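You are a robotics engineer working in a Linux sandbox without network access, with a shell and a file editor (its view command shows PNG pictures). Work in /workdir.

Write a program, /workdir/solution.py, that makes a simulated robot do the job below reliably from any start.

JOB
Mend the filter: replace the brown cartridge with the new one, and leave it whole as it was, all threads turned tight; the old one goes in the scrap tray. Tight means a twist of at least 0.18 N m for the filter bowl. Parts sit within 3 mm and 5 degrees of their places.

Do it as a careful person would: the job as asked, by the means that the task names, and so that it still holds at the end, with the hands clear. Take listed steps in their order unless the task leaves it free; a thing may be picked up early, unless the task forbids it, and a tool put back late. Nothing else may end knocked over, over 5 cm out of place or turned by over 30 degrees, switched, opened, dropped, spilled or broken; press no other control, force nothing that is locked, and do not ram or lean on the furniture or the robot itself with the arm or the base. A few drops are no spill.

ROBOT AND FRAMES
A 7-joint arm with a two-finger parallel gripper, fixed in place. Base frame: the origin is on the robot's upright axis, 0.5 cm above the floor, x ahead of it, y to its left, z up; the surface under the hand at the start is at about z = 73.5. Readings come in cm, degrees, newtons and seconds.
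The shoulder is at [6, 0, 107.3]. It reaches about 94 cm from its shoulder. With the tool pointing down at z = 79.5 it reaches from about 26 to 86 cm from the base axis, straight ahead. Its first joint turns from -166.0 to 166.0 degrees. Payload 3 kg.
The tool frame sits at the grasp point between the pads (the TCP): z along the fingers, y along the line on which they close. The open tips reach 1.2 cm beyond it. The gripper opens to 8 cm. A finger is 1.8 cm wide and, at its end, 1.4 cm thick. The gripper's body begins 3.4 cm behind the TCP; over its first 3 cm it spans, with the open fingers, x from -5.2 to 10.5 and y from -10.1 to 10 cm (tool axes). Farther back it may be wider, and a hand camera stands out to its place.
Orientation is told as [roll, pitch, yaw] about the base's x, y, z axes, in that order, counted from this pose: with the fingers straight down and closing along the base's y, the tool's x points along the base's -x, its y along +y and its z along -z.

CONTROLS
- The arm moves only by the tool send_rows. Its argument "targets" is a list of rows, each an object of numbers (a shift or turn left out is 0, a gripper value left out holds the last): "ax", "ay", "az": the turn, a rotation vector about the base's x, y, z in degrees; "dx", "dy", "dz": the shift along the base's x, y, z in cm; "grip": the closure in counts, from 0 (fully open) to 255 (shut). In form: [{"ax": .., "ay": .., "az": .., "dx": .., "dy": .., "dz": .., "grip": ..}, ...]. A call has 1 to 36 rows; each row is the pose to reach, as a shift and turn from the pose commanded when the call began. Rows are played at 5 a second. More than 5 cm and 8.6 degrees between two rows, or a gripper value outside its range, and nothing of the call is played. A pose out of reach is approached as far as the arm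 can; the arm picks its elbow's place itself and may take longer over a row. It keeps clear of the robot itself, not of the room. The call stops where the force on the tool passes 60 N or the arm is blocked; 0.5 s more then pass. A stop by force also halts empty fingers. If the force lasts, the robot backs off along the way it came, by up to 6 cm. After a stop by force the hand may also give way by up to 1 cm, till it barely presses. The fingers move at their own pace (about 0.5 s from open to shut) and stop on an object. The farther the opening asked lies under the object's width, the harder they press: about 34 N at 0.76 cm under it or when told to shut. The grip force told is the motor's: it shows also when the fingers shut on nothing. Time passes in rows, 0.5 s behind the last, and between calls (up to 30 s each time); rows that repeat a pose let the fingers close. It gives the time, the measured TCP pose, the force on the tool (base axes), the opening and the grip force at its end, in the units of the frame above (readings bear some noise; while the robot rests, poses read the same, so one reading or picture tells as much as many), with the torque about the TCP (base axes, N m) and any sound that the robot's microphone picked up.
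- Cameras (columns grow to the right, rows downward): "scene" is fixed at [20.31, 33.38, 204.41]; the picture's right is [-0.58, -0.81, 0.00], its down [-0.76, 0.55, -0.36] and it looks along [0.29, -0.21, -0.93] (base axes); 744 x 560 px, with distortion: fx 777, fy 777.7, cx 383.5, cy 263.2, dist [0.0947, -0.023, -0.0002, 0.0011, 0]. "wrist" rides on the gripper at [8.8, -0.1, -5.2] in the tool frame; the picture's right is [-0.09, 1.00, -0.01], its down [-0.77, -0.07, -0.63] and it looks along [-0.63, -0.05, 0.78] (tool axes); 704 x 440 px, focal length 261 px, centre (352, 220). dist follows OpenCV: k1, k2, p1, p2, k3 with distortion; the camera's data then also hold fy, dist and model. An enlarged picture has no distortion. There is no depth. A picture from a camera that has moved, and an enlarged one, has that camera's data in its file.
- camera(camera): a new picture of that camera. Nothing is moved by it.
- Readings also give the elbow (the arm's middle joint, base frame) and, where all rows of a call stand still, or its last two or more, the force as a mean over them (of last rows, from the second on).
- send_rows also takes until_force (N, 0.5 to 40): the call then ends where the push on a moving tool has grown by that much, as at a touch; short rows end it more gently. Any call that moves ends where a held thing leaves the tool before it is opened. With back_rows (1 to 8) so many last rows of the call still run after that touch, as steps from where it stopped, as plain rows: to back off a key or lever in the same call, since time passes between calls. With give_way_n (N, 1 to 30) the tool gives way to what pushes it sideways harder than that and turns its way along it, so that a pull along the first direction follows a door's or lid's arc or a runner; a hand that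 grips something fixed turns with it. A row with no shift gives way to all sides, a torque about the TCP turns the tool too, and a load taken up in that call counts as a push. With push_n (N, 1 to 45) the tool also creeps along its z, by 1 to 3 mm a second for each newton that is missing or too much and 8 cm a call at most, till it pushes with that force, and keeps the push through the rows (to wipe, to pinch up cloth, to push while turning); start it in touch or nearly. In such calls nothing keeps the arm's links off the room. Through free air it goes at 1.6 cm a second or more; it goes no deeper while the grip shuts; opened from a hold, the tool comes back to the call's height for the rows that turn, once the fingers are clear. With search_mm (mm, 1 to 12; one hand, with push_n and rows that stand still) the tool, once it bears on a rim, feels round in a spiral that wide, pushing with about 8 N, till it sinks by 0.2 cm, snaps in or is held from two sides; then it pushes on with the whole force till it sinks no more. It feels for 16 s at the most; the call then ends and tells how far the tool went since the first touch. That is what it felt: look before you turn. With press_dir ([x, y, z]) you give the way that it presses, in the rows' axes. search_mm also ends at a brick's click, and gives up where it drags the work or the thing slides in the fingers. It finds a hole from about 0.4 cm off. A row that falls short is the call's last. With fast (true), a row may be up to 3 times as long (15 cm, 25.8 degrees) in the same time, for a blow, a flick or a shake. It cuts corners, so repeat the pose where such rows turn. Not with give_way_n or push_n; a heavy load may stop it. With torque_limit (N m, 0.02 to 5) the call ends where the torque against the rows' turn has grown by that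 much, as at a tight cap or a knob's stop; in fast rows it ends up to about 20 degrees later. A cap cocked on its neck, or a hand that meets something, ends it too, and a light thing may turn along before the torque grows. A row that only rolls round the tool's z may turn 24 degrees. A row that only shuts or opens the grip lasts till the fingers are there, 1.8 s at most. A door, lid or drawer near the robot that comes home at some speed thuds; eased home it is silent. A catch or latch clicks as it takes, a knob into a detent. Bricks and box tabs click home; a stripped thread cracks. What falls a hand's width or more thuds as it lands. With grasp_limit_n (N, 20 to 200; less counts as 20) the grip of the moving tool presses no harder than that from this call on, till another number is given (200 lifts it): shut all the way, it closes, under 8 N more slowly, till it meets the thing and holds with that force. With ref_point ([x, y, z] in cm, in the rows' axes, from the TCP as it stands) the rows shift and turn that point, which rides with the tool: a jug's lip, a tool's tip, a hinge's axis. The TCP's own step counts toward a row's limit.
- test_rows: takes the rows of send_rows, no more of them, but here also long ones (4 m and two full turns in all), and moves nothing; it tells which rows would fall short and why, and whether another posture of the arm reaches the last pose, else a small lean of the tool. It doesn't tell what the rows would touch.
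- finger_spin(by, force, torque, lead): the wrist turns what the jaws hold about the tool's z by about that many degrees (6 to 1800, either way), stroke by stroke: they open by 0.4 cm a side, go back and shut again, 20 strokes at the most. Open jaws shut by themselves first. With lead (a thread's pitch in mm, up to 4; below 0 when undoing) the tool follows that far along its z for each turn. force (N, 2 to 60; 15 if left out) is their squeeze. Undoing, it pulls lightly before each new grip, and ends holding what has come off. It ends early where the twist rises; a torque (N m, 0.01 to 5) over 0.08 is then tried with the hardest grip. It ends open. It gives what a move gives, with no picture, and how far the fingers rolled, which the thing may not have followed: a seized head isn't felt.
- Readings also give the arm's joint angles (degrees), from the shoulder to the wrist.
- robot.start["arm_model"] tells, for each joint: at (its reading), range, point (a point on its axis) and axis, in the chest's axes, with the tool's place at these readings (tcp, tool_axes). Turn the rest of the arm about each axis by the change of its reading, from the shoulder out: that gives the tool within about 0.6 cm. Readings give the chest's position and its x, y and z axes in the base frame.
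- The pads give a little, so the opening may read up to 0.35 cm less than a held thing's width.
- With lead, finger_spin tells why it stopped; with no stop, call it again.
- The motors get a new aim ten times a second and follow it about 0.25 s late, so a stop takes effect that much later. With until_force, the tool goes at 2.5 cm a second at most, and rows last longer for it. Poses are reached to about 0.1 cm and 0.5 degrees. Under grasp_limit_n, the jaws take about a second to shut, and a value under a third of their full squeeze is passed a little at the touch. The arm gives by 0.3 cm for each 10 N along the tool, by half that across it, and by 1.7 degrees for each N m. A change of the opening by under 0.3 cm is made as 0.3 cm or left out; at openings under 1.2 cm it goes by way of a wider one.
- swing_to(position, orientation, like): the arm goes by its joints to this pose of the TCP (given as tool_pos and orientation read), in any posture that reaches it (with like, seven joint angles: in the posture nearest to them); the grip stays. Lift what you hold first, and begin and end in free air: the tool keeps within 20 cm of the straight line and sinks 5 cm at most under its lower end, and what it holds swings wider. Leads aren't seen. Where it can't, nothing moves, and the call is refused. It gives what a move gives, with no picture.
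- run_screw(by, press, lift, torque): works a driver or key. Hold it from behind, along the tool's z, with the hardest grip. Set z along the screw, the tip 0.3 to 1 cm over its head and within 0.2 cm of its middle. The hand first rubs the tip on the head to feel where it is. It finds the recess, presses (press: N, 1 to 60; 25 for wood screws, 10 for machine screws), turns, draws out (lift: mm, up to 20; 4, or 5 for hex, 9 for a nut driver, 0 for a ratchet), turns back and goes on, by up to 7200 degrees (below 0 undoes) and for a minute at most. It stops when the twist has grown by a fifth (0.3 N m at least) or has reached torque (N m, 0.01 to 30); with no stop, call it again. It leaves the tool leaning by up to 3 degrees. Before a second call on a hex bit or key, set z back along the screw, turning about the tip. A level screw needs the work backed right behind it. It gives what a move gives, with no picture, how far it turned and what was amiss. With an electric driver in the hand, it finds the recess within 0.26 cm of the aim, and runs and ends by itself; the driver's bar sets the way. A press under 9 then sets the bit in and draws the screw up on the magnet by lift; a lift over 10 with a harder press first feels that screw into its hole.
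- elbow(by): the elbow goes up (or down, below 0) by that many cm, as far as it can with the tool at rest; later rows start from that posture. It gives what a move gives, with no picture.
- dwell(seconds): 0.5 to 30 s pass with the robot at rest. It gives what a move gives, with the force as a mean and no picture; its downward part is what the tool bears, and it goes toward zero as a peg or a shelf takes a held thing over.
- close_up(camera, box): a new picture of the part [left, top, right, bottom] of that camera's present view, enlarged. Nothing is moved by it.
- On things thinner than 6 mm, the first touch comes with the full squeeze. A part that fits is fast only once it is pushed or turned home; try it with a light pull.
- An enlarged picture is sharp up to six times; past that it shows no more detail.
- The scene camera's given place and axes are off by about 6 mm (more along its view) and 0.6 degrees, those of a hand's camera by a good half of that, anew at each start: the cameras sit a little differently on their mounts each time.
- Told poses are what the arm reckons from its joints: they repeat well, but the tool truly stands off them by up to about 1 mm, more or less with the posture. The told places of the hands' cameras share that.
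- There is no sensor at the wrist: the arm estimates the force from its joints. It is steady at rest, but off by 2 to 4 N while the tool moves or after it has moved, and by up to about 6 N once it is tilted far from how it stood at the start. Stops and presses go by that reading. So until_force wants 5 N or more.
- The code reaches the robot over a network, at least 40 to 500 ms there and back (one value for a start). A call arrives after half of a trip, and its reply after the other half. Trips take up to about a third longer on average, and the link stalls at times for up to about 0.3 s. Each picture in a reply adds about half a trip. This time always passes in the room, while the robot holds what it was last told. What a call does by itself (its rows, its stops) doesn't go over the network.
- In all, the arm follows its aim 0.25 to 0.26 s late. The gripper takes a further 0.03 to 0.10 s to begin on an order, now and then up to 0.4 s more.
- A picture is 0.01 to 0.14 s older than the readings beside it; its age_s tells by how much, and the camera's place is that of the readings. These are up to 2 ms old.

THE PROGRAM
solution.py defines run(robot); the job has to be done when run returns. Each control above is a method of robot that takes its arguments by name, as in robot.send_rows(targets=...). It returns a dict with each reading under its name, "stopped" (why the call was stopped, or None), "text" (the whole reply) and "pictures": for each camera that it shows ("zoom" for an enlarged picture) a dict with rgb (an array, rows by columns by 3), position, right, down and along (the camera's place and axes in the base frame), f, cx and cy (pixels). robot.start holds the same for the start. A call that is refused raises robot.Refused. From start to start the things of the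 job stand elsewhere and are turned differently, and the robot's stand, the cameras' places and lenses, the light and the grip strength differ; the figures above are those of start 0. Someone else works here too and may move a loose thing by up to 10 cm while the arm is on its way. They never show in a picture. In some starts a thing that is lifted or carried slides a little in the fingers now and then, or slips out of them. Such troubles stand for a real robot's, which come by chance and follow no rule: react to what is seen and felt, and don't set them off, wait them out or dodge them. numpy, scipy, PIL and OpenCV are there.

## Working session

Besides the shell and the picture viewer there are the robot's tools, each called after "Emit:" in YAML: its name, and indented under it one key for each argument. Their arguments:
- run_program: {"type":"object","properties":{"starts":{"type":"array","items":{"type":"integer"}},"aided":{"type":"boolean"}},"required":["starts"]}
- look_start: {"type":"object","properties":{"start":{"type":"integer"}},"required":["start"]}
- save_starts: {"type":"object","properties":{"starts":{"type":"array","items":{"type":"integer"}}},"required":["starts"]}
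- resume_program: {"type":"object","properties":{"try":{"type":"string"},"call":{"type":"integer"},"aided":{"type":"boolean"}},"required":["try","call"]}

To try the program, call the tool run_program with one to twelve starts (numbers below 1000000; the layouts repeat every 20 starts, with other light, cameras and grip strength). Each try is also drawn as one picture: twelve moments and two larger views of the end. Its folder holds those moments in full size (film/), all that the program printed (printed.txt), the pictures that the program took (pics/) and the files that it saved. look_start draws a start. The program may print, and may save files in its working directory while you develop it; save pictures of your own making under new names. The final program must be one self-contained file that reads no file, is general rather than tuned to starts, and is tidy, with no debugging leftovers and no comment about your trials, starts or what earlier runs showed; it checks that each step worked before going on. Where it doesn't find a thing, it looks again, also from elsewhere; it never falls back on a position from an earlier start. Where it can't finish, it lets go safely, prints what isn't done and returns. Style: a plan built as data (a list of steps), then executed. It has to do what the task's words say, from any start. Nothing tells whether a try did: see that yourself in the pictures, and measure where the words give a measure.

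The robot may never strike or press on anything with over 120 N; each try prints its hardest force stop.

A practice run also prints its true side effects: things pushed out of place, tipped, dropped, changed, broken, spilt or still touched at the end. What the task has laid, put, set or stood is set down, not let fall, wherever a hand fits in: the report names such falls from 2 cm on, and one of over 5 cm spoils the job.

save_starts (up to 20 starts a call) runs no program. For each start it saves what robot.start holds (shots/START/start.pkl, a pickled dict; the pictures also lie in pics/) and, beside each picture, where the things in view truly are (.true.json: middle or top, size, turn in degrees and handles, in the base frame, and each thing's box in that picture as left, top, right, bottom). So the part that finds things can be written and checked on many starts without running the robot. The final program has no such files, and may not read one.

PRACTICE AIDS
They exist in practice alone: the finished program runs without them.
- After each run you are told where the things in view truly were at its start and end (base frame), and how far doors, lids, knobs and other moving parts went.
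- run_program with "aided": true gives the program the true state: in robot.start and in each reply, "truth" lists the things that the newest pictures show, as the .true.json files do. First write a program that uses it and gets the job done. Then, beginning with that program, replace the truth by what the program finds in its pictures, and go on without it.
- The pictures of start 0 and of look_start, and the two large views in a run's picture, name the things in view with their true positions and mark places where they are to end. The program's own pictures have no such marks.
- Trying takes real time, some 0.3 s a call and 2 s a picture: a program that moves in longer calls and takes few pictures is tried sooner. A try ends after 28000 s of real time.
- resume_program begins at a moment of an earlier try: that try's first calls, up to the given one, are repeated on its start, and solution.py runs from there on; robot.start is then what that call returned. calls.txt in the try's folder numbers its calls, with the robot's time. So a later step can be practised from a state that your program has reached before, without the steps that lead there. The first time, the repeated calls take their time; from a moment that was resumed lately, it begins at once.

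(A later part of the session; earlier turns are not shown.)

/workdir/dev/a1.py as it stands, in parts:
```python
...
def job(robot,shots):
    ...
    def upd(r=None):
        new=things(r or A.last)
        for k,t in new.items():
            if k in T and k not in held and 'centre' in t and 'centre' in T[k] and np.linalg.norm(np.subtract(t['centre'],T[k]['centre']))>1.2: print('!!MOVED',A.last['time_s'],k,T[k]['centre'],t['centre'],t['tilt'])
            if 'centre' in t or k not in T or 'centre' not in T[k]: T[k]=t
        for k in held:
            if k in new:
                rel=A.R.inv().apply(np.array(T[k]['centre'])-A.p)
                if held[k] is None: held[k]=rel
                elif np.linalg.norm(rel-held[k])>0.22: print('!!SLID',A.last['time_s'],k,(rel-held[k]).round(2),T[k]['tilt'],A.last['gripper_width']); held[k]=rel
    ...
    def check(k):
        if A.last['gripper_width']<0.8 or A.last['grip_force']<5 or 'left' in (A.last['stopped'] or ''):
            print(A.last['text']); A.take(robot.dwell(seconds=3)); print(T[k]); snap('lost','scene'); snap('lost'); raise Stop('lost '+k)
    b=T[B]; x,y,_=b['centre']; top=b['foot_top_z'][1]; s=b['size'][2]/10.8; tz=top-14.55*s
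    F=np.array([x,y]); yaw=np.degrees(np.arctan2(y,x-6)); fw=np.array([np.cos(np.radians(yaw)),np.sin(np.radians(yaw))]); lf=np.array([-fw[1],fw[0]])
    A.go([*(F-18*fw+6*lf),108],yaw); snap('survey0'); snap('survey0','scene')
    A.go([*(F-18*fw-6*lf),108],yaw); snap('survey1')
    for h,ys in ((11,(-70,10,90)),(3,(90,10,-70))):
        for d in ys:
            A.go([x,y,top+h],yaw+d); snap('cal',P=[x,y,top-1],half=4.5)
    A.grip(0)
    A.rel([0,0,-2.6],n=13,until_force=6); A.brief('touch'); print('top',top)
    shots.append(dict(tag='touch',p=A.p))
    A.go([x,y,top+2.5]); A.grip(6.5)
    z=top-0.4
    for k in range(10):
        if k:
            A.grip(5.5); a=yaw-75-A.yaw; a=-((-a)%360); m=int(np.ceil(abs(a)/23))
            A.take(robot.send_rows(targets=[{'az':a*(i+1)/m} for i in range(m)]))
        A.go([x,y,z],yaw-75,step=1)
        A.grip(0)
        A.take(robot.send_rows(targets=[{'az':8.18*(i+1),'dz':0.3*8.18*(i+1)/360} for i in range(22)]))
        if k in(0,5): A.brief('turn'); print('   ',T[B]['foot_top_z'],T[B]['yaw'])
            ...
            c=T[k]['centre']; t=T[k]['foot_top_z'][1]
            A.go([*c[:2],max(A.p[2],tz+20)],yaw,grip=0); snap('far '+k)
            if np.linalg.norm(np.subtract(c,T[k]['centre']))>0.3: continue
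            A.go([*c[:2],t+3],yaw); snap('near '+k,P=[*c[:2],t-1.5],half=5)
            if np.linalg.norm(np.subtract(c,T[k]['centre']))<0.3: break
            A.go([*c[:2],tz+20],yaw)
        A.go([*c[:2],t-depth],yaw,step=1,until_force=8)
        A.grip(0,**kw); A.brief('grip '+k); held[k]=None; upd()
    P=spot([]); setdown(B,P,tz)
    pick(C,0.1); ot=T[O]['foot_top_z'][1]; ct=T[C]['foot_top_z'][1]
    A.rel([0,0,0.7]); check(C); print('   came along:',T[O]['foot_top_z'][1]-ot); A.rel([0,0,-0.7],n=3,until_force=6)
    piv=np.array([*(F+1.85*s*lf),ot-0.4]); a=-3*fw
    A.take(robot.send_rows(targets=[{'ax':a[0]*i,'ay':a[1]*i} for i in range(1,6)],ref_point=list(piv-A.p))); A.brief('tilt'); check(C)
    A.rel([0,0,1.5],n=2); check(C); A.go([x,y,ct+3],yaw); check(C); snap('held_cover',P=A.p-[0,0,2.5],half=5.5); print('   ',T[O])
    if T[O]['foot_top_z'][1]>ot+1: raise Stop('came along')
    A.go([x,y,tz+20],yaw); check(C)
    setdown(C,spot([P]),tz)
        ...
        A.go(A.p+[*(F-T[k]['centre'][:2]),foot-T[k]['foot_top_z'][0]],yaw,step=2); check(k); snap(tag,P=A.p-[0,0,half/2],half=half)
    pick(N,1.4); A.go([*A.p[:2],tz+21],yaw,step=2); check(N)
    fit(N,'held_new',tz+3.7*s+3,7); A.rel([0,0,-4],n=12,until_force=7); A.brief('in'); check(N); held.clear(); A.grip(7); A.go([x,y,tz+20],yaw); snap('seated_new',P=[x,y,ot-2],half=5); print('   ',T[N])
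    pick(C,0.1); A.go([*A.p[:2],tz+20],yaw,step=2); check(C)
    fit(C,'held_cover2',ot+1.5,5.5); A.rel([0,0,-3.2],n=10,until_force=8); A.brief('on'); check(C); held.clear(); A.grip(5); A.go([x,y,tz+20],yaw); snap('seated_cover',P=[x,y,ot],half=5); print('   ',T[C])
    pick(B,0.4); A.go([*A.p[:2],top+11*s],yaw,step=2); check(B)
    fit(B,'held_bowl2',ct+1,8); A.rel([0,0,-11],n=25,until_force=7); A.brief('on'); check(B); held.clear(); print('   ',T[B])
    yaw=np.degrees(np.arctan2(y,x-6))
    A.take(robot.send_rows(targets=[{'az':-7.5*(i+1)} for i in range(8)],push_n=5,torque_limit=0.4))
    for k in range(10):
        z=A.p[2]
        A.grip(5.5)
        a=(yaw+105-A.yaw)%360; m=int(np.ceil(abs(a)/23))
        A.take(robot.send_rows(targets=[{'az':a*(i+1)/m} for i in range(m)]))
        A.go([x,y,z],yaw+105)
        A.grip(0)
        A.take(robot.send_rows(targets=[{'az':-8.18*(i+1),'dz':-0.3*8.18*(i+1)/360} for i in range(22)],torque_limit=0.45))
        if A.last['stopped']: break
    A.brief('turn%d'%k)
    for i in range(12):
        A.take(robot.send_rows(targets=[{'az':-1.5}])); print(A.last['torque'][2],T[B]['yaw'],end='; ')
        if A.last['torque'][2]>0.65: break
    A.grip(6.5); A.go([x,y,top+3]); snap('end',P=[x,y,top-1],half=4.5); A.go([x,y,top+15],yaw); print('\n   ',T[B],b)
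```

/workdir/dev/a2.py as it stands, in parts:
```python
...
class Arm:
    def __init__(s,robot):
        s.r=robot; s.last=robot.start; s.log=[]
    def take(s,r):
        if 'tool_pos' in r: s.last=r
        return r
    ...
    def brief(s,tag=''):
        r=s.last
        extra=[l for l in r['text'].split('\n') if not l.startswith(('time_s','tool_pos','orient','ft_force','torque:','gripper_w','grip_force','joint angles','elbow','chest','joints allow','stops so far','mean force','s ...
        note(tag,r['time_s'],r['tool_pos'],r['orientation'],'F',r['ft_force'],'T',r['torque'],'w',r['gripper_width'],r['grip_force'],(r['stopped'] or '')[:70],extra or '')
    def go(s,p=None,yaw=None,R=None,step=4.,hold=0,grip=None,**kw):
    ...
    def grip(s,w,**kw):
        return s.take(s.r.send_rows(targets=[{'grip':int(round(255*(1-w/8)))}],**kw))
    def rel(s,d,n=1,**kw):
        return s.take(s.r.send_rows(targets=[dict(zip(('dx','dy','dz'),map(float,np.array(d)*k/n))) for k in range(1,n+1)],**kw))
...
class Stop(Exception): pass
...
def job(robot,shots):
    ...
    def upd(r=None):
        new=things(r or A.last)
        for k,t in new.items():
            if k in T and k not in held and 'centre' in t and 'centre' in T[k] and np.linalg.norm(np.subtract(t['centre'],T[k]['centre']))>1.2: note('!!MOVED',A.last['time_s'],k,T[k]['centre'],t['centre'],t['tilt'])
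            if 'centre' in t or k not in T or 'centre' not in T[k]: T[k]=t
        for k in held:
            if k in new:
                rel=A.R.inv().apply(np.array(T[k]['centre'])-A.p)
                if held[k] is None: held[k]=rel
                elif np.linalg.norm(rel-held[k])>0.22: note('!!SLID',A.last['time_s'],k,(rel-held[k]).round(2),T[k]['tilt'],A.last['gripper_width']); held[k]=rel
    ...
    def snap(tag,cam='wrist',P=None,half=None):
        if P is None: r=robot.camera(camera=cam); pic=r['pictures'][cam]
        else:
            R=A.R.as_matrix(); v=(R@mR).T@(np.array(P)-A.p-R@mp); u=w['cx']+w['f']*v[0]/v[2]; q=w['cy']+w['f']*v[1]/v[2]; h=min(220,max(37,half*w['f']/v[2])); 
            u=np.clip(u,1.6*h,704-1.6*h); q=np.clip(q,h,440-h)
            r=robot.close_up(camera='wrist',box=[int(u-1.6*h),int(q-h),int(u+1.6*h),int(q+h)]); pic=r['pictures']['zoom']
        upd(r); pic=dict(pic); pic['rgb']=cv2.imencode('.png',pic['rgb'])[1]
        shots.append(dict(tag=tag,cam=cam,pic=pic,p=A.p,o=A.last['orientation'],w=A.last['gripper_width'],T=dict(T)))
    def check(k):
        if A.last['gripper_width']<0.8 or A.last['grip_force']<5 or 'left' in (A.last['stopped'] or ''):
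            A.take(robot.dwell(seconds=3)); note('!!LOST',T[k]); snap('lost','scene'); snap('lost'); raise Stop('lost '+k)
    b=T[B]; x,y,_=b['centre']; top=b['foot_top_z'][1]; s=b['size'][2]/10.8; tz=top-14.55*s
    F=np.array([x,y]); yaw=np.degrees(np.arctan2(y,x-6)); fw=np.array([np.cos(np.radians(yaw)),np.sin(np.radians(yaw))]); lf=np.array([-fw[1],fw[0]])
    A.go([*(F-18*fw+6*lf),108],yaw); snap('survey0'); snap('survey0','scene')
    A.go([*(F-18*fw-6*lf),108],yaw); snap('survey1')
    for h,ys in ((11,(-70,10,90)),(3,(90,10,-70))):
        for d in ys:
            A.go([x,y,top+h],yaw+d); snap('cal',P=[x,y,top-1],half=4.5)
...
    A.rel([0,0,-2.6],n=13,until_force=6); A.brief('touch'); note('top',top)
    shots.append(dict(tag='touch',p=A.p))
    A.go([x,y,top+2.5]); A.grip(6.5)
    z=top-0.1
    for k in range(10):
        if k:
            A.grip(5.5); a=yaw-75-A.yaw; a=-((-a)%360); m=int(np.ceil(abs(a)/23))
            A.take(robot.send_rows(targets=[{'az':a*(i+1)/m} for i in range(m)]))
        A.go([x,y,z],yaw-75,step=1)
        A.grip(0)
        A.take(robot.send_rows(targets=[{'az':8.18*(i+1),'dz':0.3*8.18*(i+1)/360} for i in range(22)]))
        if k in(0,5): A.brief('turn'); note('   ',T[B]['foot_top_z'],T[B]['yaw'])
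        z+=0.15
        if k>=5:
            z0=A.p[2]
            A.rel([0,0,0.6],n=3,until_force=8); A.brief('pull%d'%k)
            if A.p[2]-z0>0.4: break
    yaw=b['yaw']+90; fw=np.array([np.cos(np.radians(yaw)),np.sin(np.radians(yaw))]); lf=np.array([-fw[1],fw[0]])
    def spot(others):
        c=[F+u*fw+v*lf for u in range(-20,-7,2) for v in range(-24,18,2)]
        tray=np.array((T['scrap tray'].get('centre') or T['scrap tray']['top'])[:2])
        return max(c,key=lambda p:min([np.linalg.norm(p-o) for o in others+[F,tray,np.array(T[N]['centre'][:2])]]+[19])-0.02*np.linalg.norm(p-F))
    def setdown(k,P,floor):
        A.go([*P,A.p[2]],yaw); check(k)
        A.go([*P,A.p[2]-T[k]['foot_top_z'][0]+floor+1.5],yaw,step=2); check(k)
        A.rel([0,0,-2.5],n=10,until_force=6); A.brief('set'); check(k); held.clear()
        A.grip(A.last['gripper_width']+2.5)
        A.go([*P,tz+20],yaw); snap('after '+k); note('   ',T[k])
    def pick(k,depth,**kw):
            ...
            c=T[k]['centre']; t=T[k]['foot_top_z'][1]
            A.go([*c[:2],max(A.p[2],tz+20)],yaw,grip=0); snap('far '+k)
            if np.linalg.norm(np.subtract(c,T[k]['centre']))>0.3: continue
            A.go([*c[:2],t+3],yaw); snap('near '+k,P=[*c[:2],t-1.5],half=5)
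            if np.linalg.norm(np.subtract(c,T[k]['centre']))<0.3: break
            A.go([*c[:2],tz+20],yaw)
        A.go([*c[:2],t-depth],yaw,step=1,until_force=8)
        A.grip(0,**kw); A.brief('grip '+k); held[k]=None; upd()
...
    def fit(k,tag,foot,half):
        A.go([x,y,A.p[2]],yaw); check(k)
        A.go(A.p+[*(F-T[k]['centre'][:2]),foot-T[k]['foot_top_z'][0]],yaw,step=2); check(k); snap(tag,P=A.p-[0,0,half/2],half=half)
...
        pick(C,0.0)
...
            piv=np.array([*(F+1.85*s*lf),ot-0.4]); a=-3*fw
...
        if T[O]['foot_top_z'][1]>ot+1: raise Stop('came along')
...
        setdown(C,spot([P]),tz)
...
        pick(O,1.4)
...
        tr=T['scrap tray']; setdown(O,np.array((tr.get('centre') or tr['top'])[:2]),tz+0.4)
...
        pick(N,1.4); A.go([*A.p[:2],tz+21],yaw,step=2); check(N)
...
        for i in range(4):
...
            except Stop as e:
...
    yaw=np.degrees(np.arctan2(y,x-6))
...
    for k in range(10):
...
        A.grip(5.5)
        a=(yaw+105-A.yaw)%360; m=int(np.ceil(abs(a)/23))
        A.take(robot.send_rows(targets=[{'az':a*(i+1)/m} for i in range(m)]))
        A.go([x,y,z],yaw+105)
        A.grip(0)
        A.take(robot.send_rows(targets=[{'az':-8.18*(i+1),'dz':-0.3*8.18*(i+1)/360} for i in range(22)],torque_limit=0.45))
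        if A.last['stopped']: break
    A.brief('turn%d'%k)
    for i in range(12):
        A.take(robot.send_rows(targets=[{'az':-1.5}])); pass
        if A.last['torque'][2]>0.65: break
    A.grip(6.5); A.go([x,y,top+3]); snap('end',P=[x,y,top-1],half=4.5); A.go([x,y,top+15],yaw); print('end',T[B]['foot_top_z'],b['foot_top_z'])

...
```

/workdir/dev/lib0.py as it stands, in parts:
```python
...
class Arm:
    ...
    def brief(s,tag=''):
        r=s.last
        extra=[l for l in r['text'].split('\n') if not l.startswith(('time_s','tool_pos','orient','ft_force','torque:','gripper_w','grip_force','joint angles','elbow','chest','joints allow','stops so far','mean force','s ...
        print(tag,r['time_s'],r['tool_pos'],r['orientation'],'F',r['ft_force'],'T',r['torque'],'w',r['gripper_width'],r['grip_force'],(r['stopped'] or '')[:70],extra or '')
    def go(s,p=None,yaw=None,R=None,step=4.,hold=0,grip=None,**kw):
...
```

```bash
cd /workdir; cat > dev/proxy.py <<'EOF'

# ---- development wrapper: logs every call and picture ----
_plain_run = run
def run(robot):
    import pickle, traceback, builtins
    log=open('log.txt','w'); shots=[]; T={}; state={'last':robot.start,'n':0}
    short={'new cartridge':'N','brown cartridge':'O','cartridge cover':'C','filter bowl':'B','scrap tray':'T','leaflet':'L'}
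    def truth(r):
        out=[]
        for t in r.get('truth') or []:
            if 'centre' not in t or t['name'] not in short: continue
            o=T.get(t['name'])
            if o is None or np.abs(np.subtract(o['centre'],t['centre'])).max()>0.05 or o['tilt']!=t['tilt'] or abs(o['yaw']-t['yaw'])>0.5:
                out.append('%s%s t%s y%d'%(short[t['name']],t['centre'],t['tilt'],t['yaw']))
            T[t['name']]=t
        return ' '.join(out).replace(', ',',')
    def keep(r):
        for c,p in (r.get('pictures') or {}).items():
            p=dict(p); p['rgb']=cv2.imencode('.png',p['rgb'],[cv2.IMWRITE_PNG_COMPRESSION,1])[1]; l=state['last']
            shots.append(dict(n=state['n'],cam=c,pic=p,p=np.array(l['tool_pos']),o=l['orientation'],w=l['gripper_width'],T=dict(T),tag=state.get('tag')))
    class Proxy:
        start={k:v for k,v in robot.start.items() if k!='truth' or KEEP_TRUTH}; Refused=robot.Refused
        def __getattr__(s,name):
            def call(**kw):
                r=getattr(robot,name)(**kw); state['n']+=1
                st=[f.name for f in traceback.extract_stack()[:-1]]; state['tag']='/'.join(st[-4:])
                a={k:(np.round(v,1).tolist() if k=='ref_point' else v) for k,v in kw.items() if k not in('targets','box')}
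                if 'targets' in kw: a['n']=len(kw['targets'])
                line='%d %s %s %s'%(state['n'],'/'.join(st[-4:-1]),name if name!='send_rows' else '',' '.join('%s=%s'%(k[:5],v) for k,v in a.items()))
                if 'tool_pos' in r:
                    state['last']=r
                    ex=[l[:80] for l in r['text'].split('\n') if not l.startswith(('time_s','tool_pos','orient','ft_force','torque:','gripper_w','grip_force','joint angles','elbow','chest','joints allow','mean force','stops so far'))]
                    line+=(' t%s %s %s F%s Tz%s w%s g%s j7:%s'%(r['time_s'],r['tool_pos'],r['orientation'],r['ft_force'],r['torque'][2],r['gripper_width'],r['grip_force'],r['joint angles'][6])).replace(', ',',')+(' '+str(ex) if ex else '')
                print(line,'|',truth(r),file=log,flush=True); keep(r)
                return r if KEEP_TRUTH else {k:v for k,v in r.items() if k!='truth'}
            return call
    globals()['note']=lambda *a: print('#',*a,file=log,flush=True)
    globals()['TRUTH']=T
    print(truth(robot.start),file=log); keep(robot.start)
    if 'instrument' in globals(): instrument()
    try: _plain_run(Proxy())
    finally: pickle.dump(shots,open('all.pkl','wb'))
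EOF
python3 - <<'EOF'
s=open('/workdir/dev/a1.py').read()
lib=open('/workdir/dev/lib0.py').read()
# commanded pose tracking
lib=lib.replace("s.r=robot; s.last=robot.start; s.log=[]","s.r=robot; s.last=robot.start; s.log=[]").replace("        print(tag,r['time_s']","        note(tag,r['time_s']")
s=s.replace("print('!!","note('!!").replace("print('   ","note('   ").replace("print('top'","note('top'").replace("print(A.last['text']); ","").replace("print(T[k]); snap","note('!!LOST',T[k]); snap").replace("print('\\n   ',T[B],b)","print('end',T[B]['foot_top_z'],b['foot_top_z'])").replace("print(A.last['torque'][2],T[B]['yaw'],end='; ')","pass")
s=s.replace("    A.grip(0)\n    A.rel([0,0,-2.6]","    A.grip(0,grasp_limit_n=32)\n    A.rel([0,0,-2.6]").replace("z=top-0.4","z=top-0.1")
a=s.index("    held[B]=None; upd()"); b=s.index("    def spot(")
s=s[:a]+"    yaw=b['yaw']+90; fw=np.array([np.cos(np.radians(yaw)),np.sin(np.radians(yaw))]); lf=np.array([-fw[1],fw[0]])\n"+s[b:]
a=s.index("    P=spot([]); setdown"); b=s.index("    yaw=np.degrees(np.arctan2(y,x-6))\n    A.take(robot.send_rows(targets=[{'az':-7.5")
s=s[:a]+'''    ot=tz+10.7*s; ct=tz+12.3*s; P=spot([])
    def fit(k,tag,foot,half):
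        A.go([x,y,A.p[2]],yaw); check(k)
        A.go(A.p+[*(F-T[k]['centre'][:2]),foot-T[k]['foot_top_z'][0]],yaw,step=2); check(k); snap(tag,P=A.p-[0,0,half/2],half=half)
    def s1(first):
        if first: held[B]=None; upd()
        else: pick(B,0.1)
        A.go([*A.p[:2],top+10.5*s],step=2); check(B)
        A.go(None,yaw); check(B); snap('held_bowl',P=A.p-[0,0,5],half=8); setdown(B,P,tz)
    def s2(first):
        pick(C,0.0)
        if abs(A.p[2]-ct)<1:
            piv=np.array([*(F+1.85*s*lf),ot-0.4]); a=-3*fw
            A.take(robot.send_rows(targets=[{'ax':a[0]*i,'ay':a[1]*i} for i in range(1,5)],ref_point=list(piv-A.p))); check(C)
        A.rel([0,0,1.5],n=2); check(C); A.go([*A.p[:2],ct+3],yaw); check(C); snap('held_cover',P=A.p-[0,0,2.5],half=5.5)
        if T[O]['foot_top_z'][1]>ot+1: raise Stop('came along')
        A.go([*A.p[:2],tz+20],yaw); check(C)
        setdown(C,spot([P]),tz)
    def s3(first):
        pick(O,1.4)
        A.go([*A.p[:2],tz+21],yaw,step=1.5); check(O); snap('held_old',P=A.p-[0,0,3],half=7); snap('held_old_wide')
        tr=T['scrap tray']; setdown(O,np.array((tr.get('centre') or tr['top'])[:2]),tz+0.4)
    def s4(first):
        pick(N,1.4); A.go([*A.p[:2],tz+21],yaw,step=2); check(N)
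        fit(N,'held_new',tz+3.7*s+3,7); A.rel([0,0,-4],n=12,until_force=7); check(N); held.clear(); A.grip(7); A.go([x,y,tz+20],yaw); snap('seated_new',P=[x,y,ot-2],half=5)
    def s5(first):
        pick(C,0.0); A.go([*A.p[:2],tz+20],yaw,step=2); check(C)
        fit(C,'held_cover2',ot+1.5,5.5); A.rel([0,0,-3.2],n=10,until_force=8); check(C); held.clear(); A.grip(5); A.go([x,y,tz+20],yaw); snap('seated_cover',P=[x,y,ot],half=5)
    def s6(first):
        pick(B,0.1); A.go([*A.p[:2],top+11*s],yaw,step=2); check(B)
        fit(B,'held_bowl2',ct+1,8); A.rel([0,0,-11],n=25,until_force=7); check(B); held.clear()
    for st in (s1,s2,s3,s4,s5,s6):
        for i in range(4):
            try: st(i==0); break
            except Stop as e:
                print(st.__name__,e,A.last['time_s']); held.clear()
                if i==3 or any(t.get('tilt',0)>20 for k,t in T.items() if k in(B,C,O,N)) or 'along' in str(e): raise
                A.go([*A.p[:2],max(A.p[2],tz+20)])
'''+s[b:]
s=s.replace("    A.take(robot.send_rows(targets=[{'az':-7.5*(i+1)} for i in range(8)],push_n=5,torque_limit=0.4))\n","    A.take(robot.send_rows(targets=[{'az':-7.5*(i+1),'dz':-0.1} for i in range(8)],torque_limit=0.4))\n").replace("        z=A.p[2]\n        A.grip(5.5)","        z=T[B]['foot_top_z'][1]-0.1\n        A.grip(5.5)")
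open('/workdir/dev/a2.py','w').write(lib+s+'\nKEEP_TRUTH=True\n')
EOF
cat dev/a2.py dev/proxy.py > solution.py; python3 -m py_compile solution.py
```

```text
(no output)
```

Emit:
run_program:
  starts: [5,6,7,8,9,10,12,13,14,16,18,19]
  aided: true

```text
start 5: the program ran to its end; ended at 309 s after 181 calls; force stops 0; side effects: none; picture: runs/015_start5/film.png
truly, at the start (base frame, cm): new cartridge middle [78.7, 23.2, 77.1], turned -103.0 degrees; cartridge cover middle [60.6, 36.7, 85.3], turned -41.0 degrees; filter bowl middle [60.6, 36.7, 83.2], turned -41.0 degrees; brown cartridge middle [60.6, 36.7, 81.1], turned -41.0 degrees; scrap tray top [40.0, 53.1, 73.8], turned -27.0 degrees
truly, at the end (base frame, cm): new cartridge middle [60.6, 36.8, 81.1], turned -102.0 degrees; cartridge cover middle [60.7, 36.8, 85.3], turned -41.0 degrees; filter bowl middle [60.6, 36.7, 83.2], turned -32.0 degrees; brown cartridge middle [40.0, 53.1, 77.5], turned -41.0 degrees; scrap tray top [40.0, 53.3, 73.8], turned -27.0 degrees; leaflet middle [83.1, 56.4, 85.8], turned -50.0 degrees; scrap tray middle [40.0, 53.3, 75.2], turned -27.0 degrees
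end [77.4, 89.0] [77.4, 89.0]

start 6: the program ran to its end; ended at 306 s after 178 calls; force stops 0; side effects: none; picture: runs/015_start6/film.png
truly, at the start (base frame, cm): new cartridge middle [77.7, 6.2, 77.1], turned 1.0 degrees; cartridge cover middle [75.8, 27.3, 84.7], turned -54.0 degrees; filter bowl middle [75.8, 27.3, 82.8], turned -54.0 degrees; brown cartridge middle [75.8, 27.3, 80.8], turned -54.0 degrees; scrap tray top [60.6, 45.0, 74.1], turned -55.0 degrees
truly, at the end (base frame, cm): new cartridge middle [75.8, 27.3, 80.8], turned 1.0 degrees; cartridge cover middle [75.7, 27.3, 84.7], turned -54.0 degrees; filter bowl middle [75.8, 27.3, 82.9], turned 163.0 degrees; brown cartridge middle [60.7, 45.1, 77.5], turned -55.0 degrees; scrap tray top [60.7, 45.0, 74.1], turned -55.0 degrees; leaflet middle [88.0, 50.5, 86.2], turned -68.0 degrees; scrap tray middle [60.7, 45.0, 75.4], turned -55.0 degrees
end [77.6, 88.3] [77.4, 88.1]

start 7: the program ran to its end; ended at 302 s after 170 calls; force stops 0; side effects: none; picture: runs/015_start7/film.png
truly, at the start (base frame, cm): new cartridge middle [74.3, -1.4, 78.1], turned -101.0 degrees; cartridge cover middle [62.6, -3.6, 85.9], turned -90.0 degrees; filter bowl middle [62.6, -3.6, 83.9], turned -90.0 degrees; brown cartridge middle [62.6, -3.6, 81.9], turned -90.0 degrees; scrap tray top [63.4, 21.7, 74.9], turned -109.0 degrees; scrap tray middle [63.4, 21.7, 76.3], turned -109.0 degrees
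truly, at the end (base frame, cm): new cartridge middle [62.6, -3.6, 81.9], turned -101.0 degrees; cartridge cover middle [62.6, -3.5, 85.9], turned -91.0 degrees; filter bowl middle [62.6, -3.6, 83.9], turned 179.0 degrees; brown cartridge middle [63.4, 21.7, 78.5], turned -90.0 degrees; scrap tray top [63.4, 21.7, 74.9], turned -109.0 degrees; leaflet middle [91.2, -6.3, 88.6], turned -87.0 degrees; scrap tray middle [63.4, 21.7, 76.3], turned -109.0 degrees
end [78.4, 89.4] [78.4, 89.4]

start 8: the program ran to its end; ended at 311 s after 162 calls; force stops 0; side effects: none; picture: runs/015_start8/film.png
truly, at the start (base frame, cm): new cartridge middle [78.6, 26.2, 77.5], turned -41.0 degrees; cartridge cover middle [66.5, 39.4, 86.0], turned -46.0 degrees; filter bowl middle [66.5, 39.4, 83.8], turned -46.0 degrees; brown cartridge middle [66.5, 39.4, 81.6], turned -46.0 degrees; scrap tray top [49.1, 55.9, 74.0], turned -47.0 degrees
truly, at the end (base frame, cm): new cartridge middle [66.5, 39.5, 81.6], turned -41.0 degrees; cartridge cover middle [66.5, 39.4, 86.0], turned -46.0 degrees; filter bowl middle [66.5, 39.4, 83.8], turned 36.0 degrees; brown cartridge middle [49.2, 55.9, 77.9], turned -46.0 degrees; scrap tray top [49.1, 56.0, 74.0], turned -47.0 degrees; leaflet middle [93.9, 50.9, 86.8], turned -44.0 degrees; scrap tray middle [49.1, 56.0, 75.3], turned -47.0 degrees
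end [77.8, 89.8] [77.8, 89.8]

start 9: the program ran to its end; ended at 307 s after 174 calls; force stops 0; side effects: none; picture: runs/015_start9/film.png
truly, at the start (base frame, cm): new cartridge middle [59.8, 27.1, 77.5], turned 118.0 degrees; cartridge cover middle [53.2, 42.0, 85.6], turned -46.0 degrees; filter bowl middle [53.2, 42.0, 83.5], turned -46.0 degrees; brown cartridge middle [53.2, 42.0, 81.5], turned -46.0 degrees; scrap tray top [35.9, 57.3, 74.2], turned -41.0 degrees; scrap tray middle [35.9, 57.3, 75.6], turned -41.0 degrees
truly, at the end (base frame, cm): new cartridge middle [53.2, 42.0, 81.5], turned 118.0 degrees; cartridge cover middle [53.2, 42.0, 85.6], turned -46.0 degrees; filter bowl middle [53.2, 42.0, 83.5], turned 27.0 degrees; brown cartridge middle [35.9, 57.3, 77.9], turned -46.0 degrees; scrap tray top [35.9, 57.3, 74.2], turned -41.0 degrees; leaflet middle [70.5, 59.9, 88.1], turned -29.0 degrees; scrap tray middle [35.9, 57.3, 75.6], turned -41.0 degrees
end [77.8, 89.2] [77.8, 89.2]

start 10: the program ran to its end; ended at 318 s after 184 calls; force stops 0; side effects: none; picture: runs/015_start10/film.png
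truly, at the start (base frame, cm): new cartridge middle [47.3, -48.2, 78.0], turned 79.0 degrees; cartridge cover middle [55.4, -30.3, 85.6], turned -101.0 degrees; filter bowl middle [55.4, -30.3, 83.6], turned -101.0 degrees; brown cartridge middle [55.4, -30.3, 81.7], turned -101.0 degrees; scrap tray top [61.0, -4.5, 74.9], turned -106.0 degrees; scrap tray middle [61.0, -4.5, 76.4], turned -106.0 degrees
truly, at the end (base frame, cm): new cartridge middle [55.4, -30.4, 81.7], turned 79.0 degrees; cartridge cover middle [55.4, -30.4, 85.6], turned -101.0 degrees; filter bowl middle [55.4, -30.3, 83.6], turned -55.0 degrees; brown cartridge middle [61.1, -4.5, 78.4], turned -101.0 degrees; scrap tray top [61.0, -4.5, 74.9], turned -106.0 degrees; leaflet middle [81.0, -37.2, 87.6], turned -99.0 degrees; scrap tray middle [61.0, -4.5, 76.4], turned -106.0 degrees
end [78.3, 89.0] [78.3, 89.0]

start 12: the program ran to its end; ended at 219 s after 127 calls; force stops 0; side effects: none; picture: runs/015_start12/film.png
truly, at the start (base frame, cm): new cartridge middle [69.9, 39.2, 77.2], turned -1.0 degrees; cartridge cover middle [54.7, 54.2, 85.7], turned -42.0 degrees; filter bowl middle [54.7, 54.2, 83.5], turned -42.0 degrees; brown cartridge middle [54.7, 54.2, 81.4], turned -42.0 degrees; scrap tray top [36.3, 71.2, 73.8], turned -48.0 degrees
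truly, at the end (base frame, cm): new cartridge middle [54.6, 54.3, 81.4], turned 3.0 degrees; cartridge cover middle [29.9, 37.4, 74.8], turned 171.0 degrees; filter bowl middle [48.6, 35.5, 79.3], turned -147.0 degrees; brown cartridge middle [36.3, 71.3, 77.6], turned -42.0 degrees; scrap tray top [36.3, 71.2, 73.8], turned -48.0 degrees; leaflet middle [65.9, 77.9, 86.0], turned -48.0 degrees; scrap tray middle [36.3, 71.2, 75.1], turned -48.0 degrees
s4 lost new cartridge 178.1
s5 lost cartridge cover 218.1
STOP lost cartridge cover

start 13: the program ran to its end; ended at 282 s after 170 calls; force stops 0; side effects: none; picture: runs/015_start13/film.png
truly, at the start (base frame, cm): new cartridge middle [53.9, -40.4, 78.0], turned 35.0 degrees; cartridge cover middle [63.8, -12.6, 86.3], turned -87.0 degrees; filter bowl middle [63.8, -12.6, 84.2], turned -87.0 degrees; brown cartridge middle [63.8, -12.6, 82.1], turned -87.0 degrees; scrap tray top [63.3, 9.6, 74.6], turned -74.0 degrees
truly, at the end (base frame, cm): new cartridge middle [63.8, -12.6, 82.1], turned 35.0 degrees; cartridge cover middle [63.9, -12.6, 86.3], turned -95.0 degrees; filter bowl middle [63.8, -12.6, 84.2], turned -77.0 degrees; brown cartridge middle [63.3, 9.5, 78.4], turned -87.0 degrees; scrap tray top [63.3, 9.6, 74.6], turned -74.0 degrees; leaflet middle [87.4, 1.3, 86.7], turned -90.0 degrees; scrap tray middle [63.3, 9.6, 75.9], turned -74.0 degrees
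end [78.3, 90.1] [78.3, 90.1]

start 14: the program ran to its end; ended at 331 s after 200 calls; force stops 0; side effects: none; picture: runs/015_start14/film.png
truly, at the start (base frame, cm): new cartridge middle [64.7, 14.8, 76.6], turned -9.0 degrees; cartridge cover middle [72.1, 28.0, 84.3], turned -53.0 degrees; filter bowl middle [72.1, 28.0, 82.3], turned -53.0 degrees; brown cartridge middle [72.1, 28.0, 80.3], turned -53.0 degrees; scrap tray top [56.6, 47.1, 73.5], turned -69.0 degrees
truly, at the end (base frame, cm): new cartridge middle [72.1, 28.0, 80.3], turned -8.0 degrees; cartridge cover middle [72.1, 27.9, 84.3], turned -91.0 degrees; filter bowl middle [72.1, 28.0, 82.3], turned -39.0 degrees; brown cartridge middle [56.6, 47.2, 77.0], turned -53.0 degrees; scrap tray top [56.6, 47.1, 73.5], turned -69.0 degrees; leaflet middle [95.4, 31.9, 86.7], turned -44.0 degrees; scrap tray middle [56.6, 47.1, 74.9], turned -69.0 degrees
s5 lost cartridge cover 199.9
end [76.8, 87.7] [76.8, 87.7]

start 16: the program ran to its end; ended at 313 s after 194 calls; force stops 0; side effects: none; picture: runs/015_start16/film.png
truly, at the start (base frame, cm): new cartridge middle [63.1, 32.5, 77.4], turned 30.0 degrees; cartridge cover middle [53.3, 49.9, 85.4], turned -31.0 degrees; filter bowl middle [53.3, 49.9, 83.4], turned -31.0 degrees; brown cartridge middle [53.3, 49.9, 81.3], turned -31.0 degrees; scrap tray top [32.3, 61.3, 74.1], turned -46.0 degrees; scrap tray middle [32.3, 61.3, 75.4], turned -46.0 degrees; leaflet middle [69.8, 58.9, 87.1], turned -32.0 degrees
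truly, at the end (base frame, cm): new cartridge middle [53.3, 49.9, 81.3], turned 30.0 degrees; cartridge cover middle [53.3, 49.9, 85.4], turned -31.0 degrees; filter bowl middle [53.3, 49.9, 83.4], turned 6.0 degrees; brown cartridge middle [32.3, 61.3, 77.8], turned -31.0 degrees; scrap tray top [32.3, 61.3, 74.1], turned -46.0 degrees; leaflet middle [69.8, 58.9, 87.1], turned -32.0 degrees; scrap tray middle [32.3, 61.3, 75.4], turned -46.0 degrees
end [77.7, 89.1] [77.7, 89.1]

start 18: the program ran to its end; ended at 256 s after 165 calls; force stops 0; side effects: none; picture: runs/015_start18/film.png
truly, at the start (base frame, cm): new cartridge middle [23.1, 76.7, 77.5], turned -173.0 degrees; cartridge cover middle [24.3, 65.8, 85.3], turned -11.0 degrees; filter bowl middle [24.3, 65.8, 83.3], turned -11.0 degrees; brown cartridge middle [24.3, 65.8, 81.3], turned -11.0 degrees; scrap tray top [1.0, 68.8, 74.4], turned -25.0 degrees; scrap tray middle [1.0, 68.8, 75.7], turned -25.0 degrees
truly, at the end (base frame, cm): new cartridge middle [24.3, 65.8, 81.3], turned -174.0 degrees; cartridge cover middle [24.3, 65.8, 85.3], turned -11.0 degrees; filter bowl middle [24.3, 65.8, 83.3], turned 23.0 degrees; brown cartridge middle [0.9, 68.9, 77.9], turned -11.0 degrees; scrap tray top [1.0, 68.8, 74.4], turned -25.0 degrees; scrap tray middle [1.0, 68.8, 75.7], turned -25.0 degrees; leaflet middle [17.0, 98.3, 87.3], turned -12.0 degrees
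end [77.8, 88.8] [77.8, 88.8]

start 19: the program ran to its end; ended at 292 s after 165 calls; force stops 0; side effects: none; picture: runs/015_start19/film.png
truly, at the start (base frame, cm): new cartridge middle [20.7, -77.1, 78.0], turned 96.0 degrees; cartridge cover middle [27.7, -63.4, 85.8], turned -144.0 degrees; filter bowl middle [27.7, -63.4, 83.8], turned -144.0 degrees; brown cartridge middle [27.7, -63.4, 81.8], turned -144.0 degrees; scrap tray top [47.5, -47.0, 74.8], turned -157.0 degrees; scrap tray middle [47.5, -47.0, 76.3], turned -157.0 degrees
truly, at the end (base frame, cm): new cartridge middle [27.7, -63.4, 81.8], turned 96.0 degrees; cartridge cover middle [27.8, -63.3, 85.8], turned -143.0 degrees; filter bowl middle [27.7, -63.4, 83.8], turned -83.0 degrees; brown cartridge middle [47.6, -47.0, 78.4], turned -144.0 degrees; scrap tray top [47.5, -47.0, 74.8], turned -157.0 degrees; leaflet middle [35.0, -90.3, 87.4], turned -148.0 degrees; scrap tray middle [47.5, -47.0, 76.3], turned -157.0 degrees
end [78.3, 89.3] [78.3, 89.3]
```

```bash
cd /workdir; grep -E '# !!|passed its limit|out of reach' runs/015*/log.txt | cut -c10-220
```

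```text
start12/log.txt:# !!SLID 107.6 filter bowl [-0.08 -0.01 -0.59] 0 3.38
start12/log.txt:# !!SLID 174.3 new cartridge [ 0.09  0.21 -6.67] 0 3.33
start12/log.txt:# !! 174.3 ['stopped in row 4: the held thing left the tool; the commanded pose is now the measured one']
start12/log.txt:# !!LOST {'name': 'new cartridge', 'centre': [69.8, 39.4, 77.2], 'size': [4.0, 4.0, 7.7], 'yaw': 3.0, 'tilt': 0, 'foot_top_z': [73.4, 81.1]}
start12/log.txt:# !!SLID 214.3 cartridge cover [-26.22  -0.06 -16.85] 123 0.02
start12/log.txt:# !! 214.3 ['heard: thud', 'stopped in row 6: the held thing left the tool; the commanded pose is now the measured one']
start12/log.txt:# !!SLID 218.1 cartridge cover [-2.22  4.17 -0.38] 138 0.02
start12/log.txt:# !!LOST {'name': 'cartridge cover', 'centre': [30.6, 35.3, 74.8], 'size': [4.7, 4.7, 2.6], 'yaw': -2.0, 'tilt': 138, 'foot_top_z': [72.1, 77.6]}
start12/log.txt:# !!SLID 218.1 cartridge cover [1.44 1.83 0.  ] 138 0.02
start12/log.txt:# !!SLID 218.1 cartridge cover [-1.64 -1.47 -0.  ] 138 0.02
start13/log.txt:# !!MOVED 127.5 cartridge cover [47.3, -1.4, 75.5] [47.1, -0.2, 75.5] 2
start13/log.txt:# !!MOVED 129.1 cartridge cover [47.1, -0.2, 75.5] [47.1, -0.3, 93.1] 4
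start13/log.txt:# !!MOVED 131.9 cartridge cover [47.1, -0.3, 93.1] [47.6, -0.6, 75.5] 0
start13/log.txt:# !! 131.9 ['heard: thud']
start14/log.txt:# !!SLID 196.3 cartridge cover [ -1.55  -4.8  -16.58] 0 0.0
start14/log.txt:# !! 196.3 ['heard: thud', 'stopped in row 4: the held thing left the tool; the commanded pose is now the measured one']
start14/log.txt:# !!SLID 199.9 cartridge cover [ 0.46  0.1  -1.2 ] 0 0.0
start14/log.txt:# !!LOST {'name': 'cartridge cover', 'centre': [78.4, 11.3, 74.2], 'size': [4.3, 4.3, 2.3], 'yaw': -90.0, 'tilt': 0, 'foot_top_z': [73.1, 75.4]}
```

```bash
cd /workdir; f(){ sed -E 's/run\/job\/|job\/|_plain_//g; s/the force on the tool changed by as much as was asked.*\x27\]/TOUCH/; s/; the commanded.*\x27\]//' | cut -c1-200; }; grep -B7 -A1 'MOVED 127.5' runs/015_start13/log.txt | grep -v '^# [a-z ]' | f; echo; grep -B5 'SLID 196.3' runs/015_start14/log.txt | grep -v '^# [a-z ]'| f; echo;  grep -B4 'SLID 214.3' runs/015_start12/log.txt| grep -v '^# [a-z ]' | f; grep -B3 'SLID 174.3' runs/015_start12/log.txt| grep -v '^# [a-z ]' | f;  grep -B2 'SLID 107.6' runs/015_start12/log.txt| grep -v '^# [a-z ]' | f; echo; grep -A3 'torque grew' runs/015_start6/log.txt | grep -v '^# [a-z ]'| f; python3 - <<'EOF'
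import pickle,glob,numpy as np
for f in sorted(glob.glob('runs/01[25]*/shots.pkl')):
    S=pickle.load(open(f,'rb')); T=[s for s in S if 'T' in s][-1]['T']; T0=S[0]['T']; L=T['leaflet']; b=T0['filter bowl']; a=np.radians(L['yaw']+90); n=np.array([np.cos(a),np.sin(a)]); l=np.array([-n[1],n[0]])
    d=np.subtract(L['centre'],b['centre'])[:2]; e=np.subtract(L['centre'],T0['new cartridge']['centre'])[:2]
    print(f[9:17],L['size'],'front',round(d@n-L['size'][1]/2,1),'side',round(d@l,1),'dyaw',L['yaw']-b['yaw'],'vs radial',round(L['yaw']+90-np.degrees(np.arctan2(b['centre'][1],b['centre'][0]-6))),'new',round(e@n-L['size'][1]/2,1),round(e@l,1))
EOF
```

```text
69 s2 close_up camer=wrist | 
70 s2  n=1 t120.1 [63.82,-12.1,94.37] [-0.4,0.0,3.1] F[-1.2,-0.3,-0.1] Tz-0.04 w1.31 g31.8 j7:-14.2 | C[63.8,-12.1,93.2] t1 y-87
71 s2/setdown  n=5 t121.9 [47.14,-1.47,94.29] [0.0,0.2,3.1] F[0.7,-0.3,0.5] Tz-0.03 w1.31 g32.0 j7:-6.3 | C[47.1,-1.5,93.1] t1 y-87
72 s2/setdown  n=8 t124.1 [47.27,-1.43,78.33] [-0.1,-0.2,3.0] F[0.1,-0.2,0.8] Tz0.02 w1.31 g31.6 j7:-1.2 | C[47.3,-1.4,77.1] t1 y-87
73 s2/setdown  until=6 n=10 t126.5 [47.3,-1.4,76.73] [-0.1,-0.2,3.0] F[-0.1,0.0,-0.1] Tz0.06 w1.31 g31.8 j7:-0.8 ['stopped in row 9: TOUCH | C[47.3,-1.4,75.5] t1 y-87
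74 s2/setdown  n=1 t127.5 [47.18,-1.41,76.77] [0.0,-0.2,3.0] F[0.2,0.0,0.7] Tz0.01 w3.81 g0.0 j7:-0.9 | C[47.1,-0.2,75.5] t2 y-87
# !!MOVED 127.5 cartridge cover [47.3, -1.4, 75.5] [47.1, -0.2, 75.5] 2
75 s2/setdown  n=5 t129.1 [47.15,-1.47,94.31] [0.0,0.1,3.0] F[-0.5,0.1,-1.3] Tz-0.02 w3.81 g0.0 j7:-6.3 | C[47.1,-0.3,93.1] t4 y-87

116 s5/pick  until=8 n=4 t189.9 [80.09,4.2,75.36] [0.2,-0.1,37.1] F[0.6,-1.4,0.5] Tz0.21 w8.0 g0.1 j7:-31.3 | 
117 s5/pick  n=1 t192.7 [80.04,4.18,75.39] [0.1,-0.1,37.2] F[1.4,-1.1,0.0] Tz0.2 w1.23 g26.9 j7:-31.3 | C[80.1,4.3,74.2] t0 y-53
118 s5  n=9 t195.1 [80.0,4.16,92.92] [-0.1,0.1,36.8] F[0.1,-1.4,-0.7] Tz0.08 w1.23 g26.3 j7:-31.3 | C[80.1,4.2,91.8] t0 y-54
119 s5/fit  n=7 t196.3 [76.26,15.65,93.13] [-0.5,-0.1,37.1] F[1.2,-2.0,0.0] Tz-0.09 w0.0 g3.7 j7:-21.3 ['heard: thud', 'stopped in row 4: the held thing left the tool | C[78.1,10.9,75.4] t0 y-92
# !!SLID 196.3 cartridge cover [ -1.55  -4.8  -16.58] 0 0.0

122 s5/pick  n=1 t210.0 [35.11,50.32,75.98] [0.2,0.1,48.0] F[-0.3,-1.2,1.4] Tz0.13 w1.33 g29.1 j7:20.9 | 
123 s5  n=9 t212.5 [35.06,50.26,93.44] [-0.1,0.1,48.1] F[0.8,0.4,-0.2] Tz-0.01 w1.33 g29.7 j7:16.2 | C[35.1,50.2,92.2] t0 y-42
124 s5/fit  n=6 t214.3 [52.57,53.77,93.43] [-0.3,0.0,48.2] F[0.1,-1.2,1.9] Tz-0.1 w0.02 g0.0 j7:5.7 ['heard: thud', 'stopped in row 6: the held thing left the tool | C[35.2,34.1,75.3] t123 y33
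# !!SLID 214.3 cartridge cover [-26.22  -0.06 -16.85] 123 0.02
97 s4/pick  n=1 t173.0 [69.9,39.2,79.73] [0.2,0.0,48.1] F[0.4,-0.3,2.7] Tz-0.04 w3.92 g32.7 j7:-14.1 | 
98 s4  n=8 t174.3 [69.88,39.17,86.4] [0.1,-0.2,48.1] F[0.2,-1.0,1.1] Tz-0.05 w3.33 g0.1 j7:-14.2 ['stopped in row 4: the held thing left the tool | N[69.8,39.4,77.2] t0 y3
# !!SLID 174.3 new cartridge [ 0.09  0.21 -6.67] 0 3.33
53 s1 close_up camer=wrist | B[54.7,54.2,95.2] t1 y-146
54 s1/setdown  n=5 t107.6 [48.59,35.44,101.09] [0.0,-0.1,47.9] F[-0.3,0.1,-1.4] Tz-0.14 w3.38 g32.6 j7:-7.9 | B[48.6,35.4,94.7] t0 y-147
# !!SLID 107.6 filter bowl [-0.08 -0.01 -0.59] 0 3.38

162 <module>/run/run  torqu=0.45 n=22 t288.8 [75.7,27.34,88.17] [0.0,0.2,-29.0] F[1.5,0.2,-0.4] Tz0.29 w3.13 g32.3 j7:41.9 ['stopped in row 20: the torque grew by the amount asked | B[75.8,27.3,83.0] 
163 <module>/run/run  n=1 t289.8 [75.7,27.34,88.17] [0.0,0.2,-30.3] F[0.7,0.6,0.2] Tz0.28 w3.13 g32.2 j7:43.1 | B[75.8,27.3,83.0] t0 y179
164 <module>/run/run  n=1 t290.8 [75.7,27.34,88.17] [0.0,0.2,-31.8] F[0.8,-0.2,0.1] Tz0.22 w3.13 g32.1 j7:44.5 | B[75.8,27.3,83.0] t0 y177
165 <module>/run/run  n=1 t291.8 [75.7,27.34,88.17] [-0.1,0.2,-33.4] F[0.6,0.7,0.2] Tz0.15 w3.13 g32.4 j7:46.0 | B[75.8,27.3,83.0] t0 y176
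start0/s [41.9, 19.2, 26.4] front 16.7 side -4.2 dyaw -9.0 vs radial -2 new 12.1 12.2
start1/s [41.4, 19.0, 26.2] front 17.8 side -7.7 dyaw -4.0 vs radial 7 new 20.0 14.2
start15/ [41.2, 18.9, 26.0] front 17.6 side 11.5 dyaw 1.0 vs radial 14 new 8.9 9.6
start2/s [39.0, 17.9, 24.7] front 14.1 side 1.1 dyaw -1.0 vs radial 0 new 23.8 24.6
start3/s [41.7, 19.1, 26.3] front 12.3 side -2.1 dyaw -4.0 vs radial 12 new 14.1 16.4
start4/s [43.0, 19.7, 27.1] front 17.8 side -10.7 dyaw 4.0 vs radial 8 new 8.4 -4.6
start10/ [41.4, 19.0, 26.1] front 16.9 side -2.8 dyaw 2.0 vs radial 23 new 22.1 16.1
start12/ [40.0, 18.3, 25.2] front 15.0 side 10.1 dyaw -6.0 vs radial -6 new 13.8 31.4
start13/ [39.6, 18.1, 25.0] front 14.6 side 13.9 dyaw -3.0 vs radial 12 new 24.5 41.7
start14/ [43.1, 19.8, 27.2] front 9.1 side -14.1 dyaw 9.0 vs radial 23 new 23.7 -10.2
start16/ [42.3, 19.4, 26.7] front 6.7 side -9.2 dyaw -1.0 vs radial 11 new 16.2 8.3
start18/ [42.3, 19.4, 26.7] front 20.6 side 13.9 dyaw -1.0 vs radial 4 new 10.2 10.5
start19/ [41.2, 18.9, 26.1] front 17.2 side -8.1 dyaw -4.0 vs radial 13 new 9.3 5.1
start5/s [39.4, 18.1, 24.9] front 20.8 side 0.6 dyaw -9.0 vs radial 6 new 15.7 22.6
start6/s [39.8, 18.3, 25.1] front 10.9 side 16.9 dyaw -14.0 vs radial 1 new 17.0 37.2
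start7/s [44.6, 20.4, 28.2] front 18.2 side -4.2 dyaw 3.0 vs radial 7 new 6.4 -5.8
start8/s [41.9, 19.2, 26.4] front 17.7 side -11.7 dyaw 2.0 vs radial 13 new 18.8 6.2
start9/s [44.9, 20.6, 28.4] front 13.7 side -6.5 dyaw 17.0 vs radial 19 new 23.6 6.5
```

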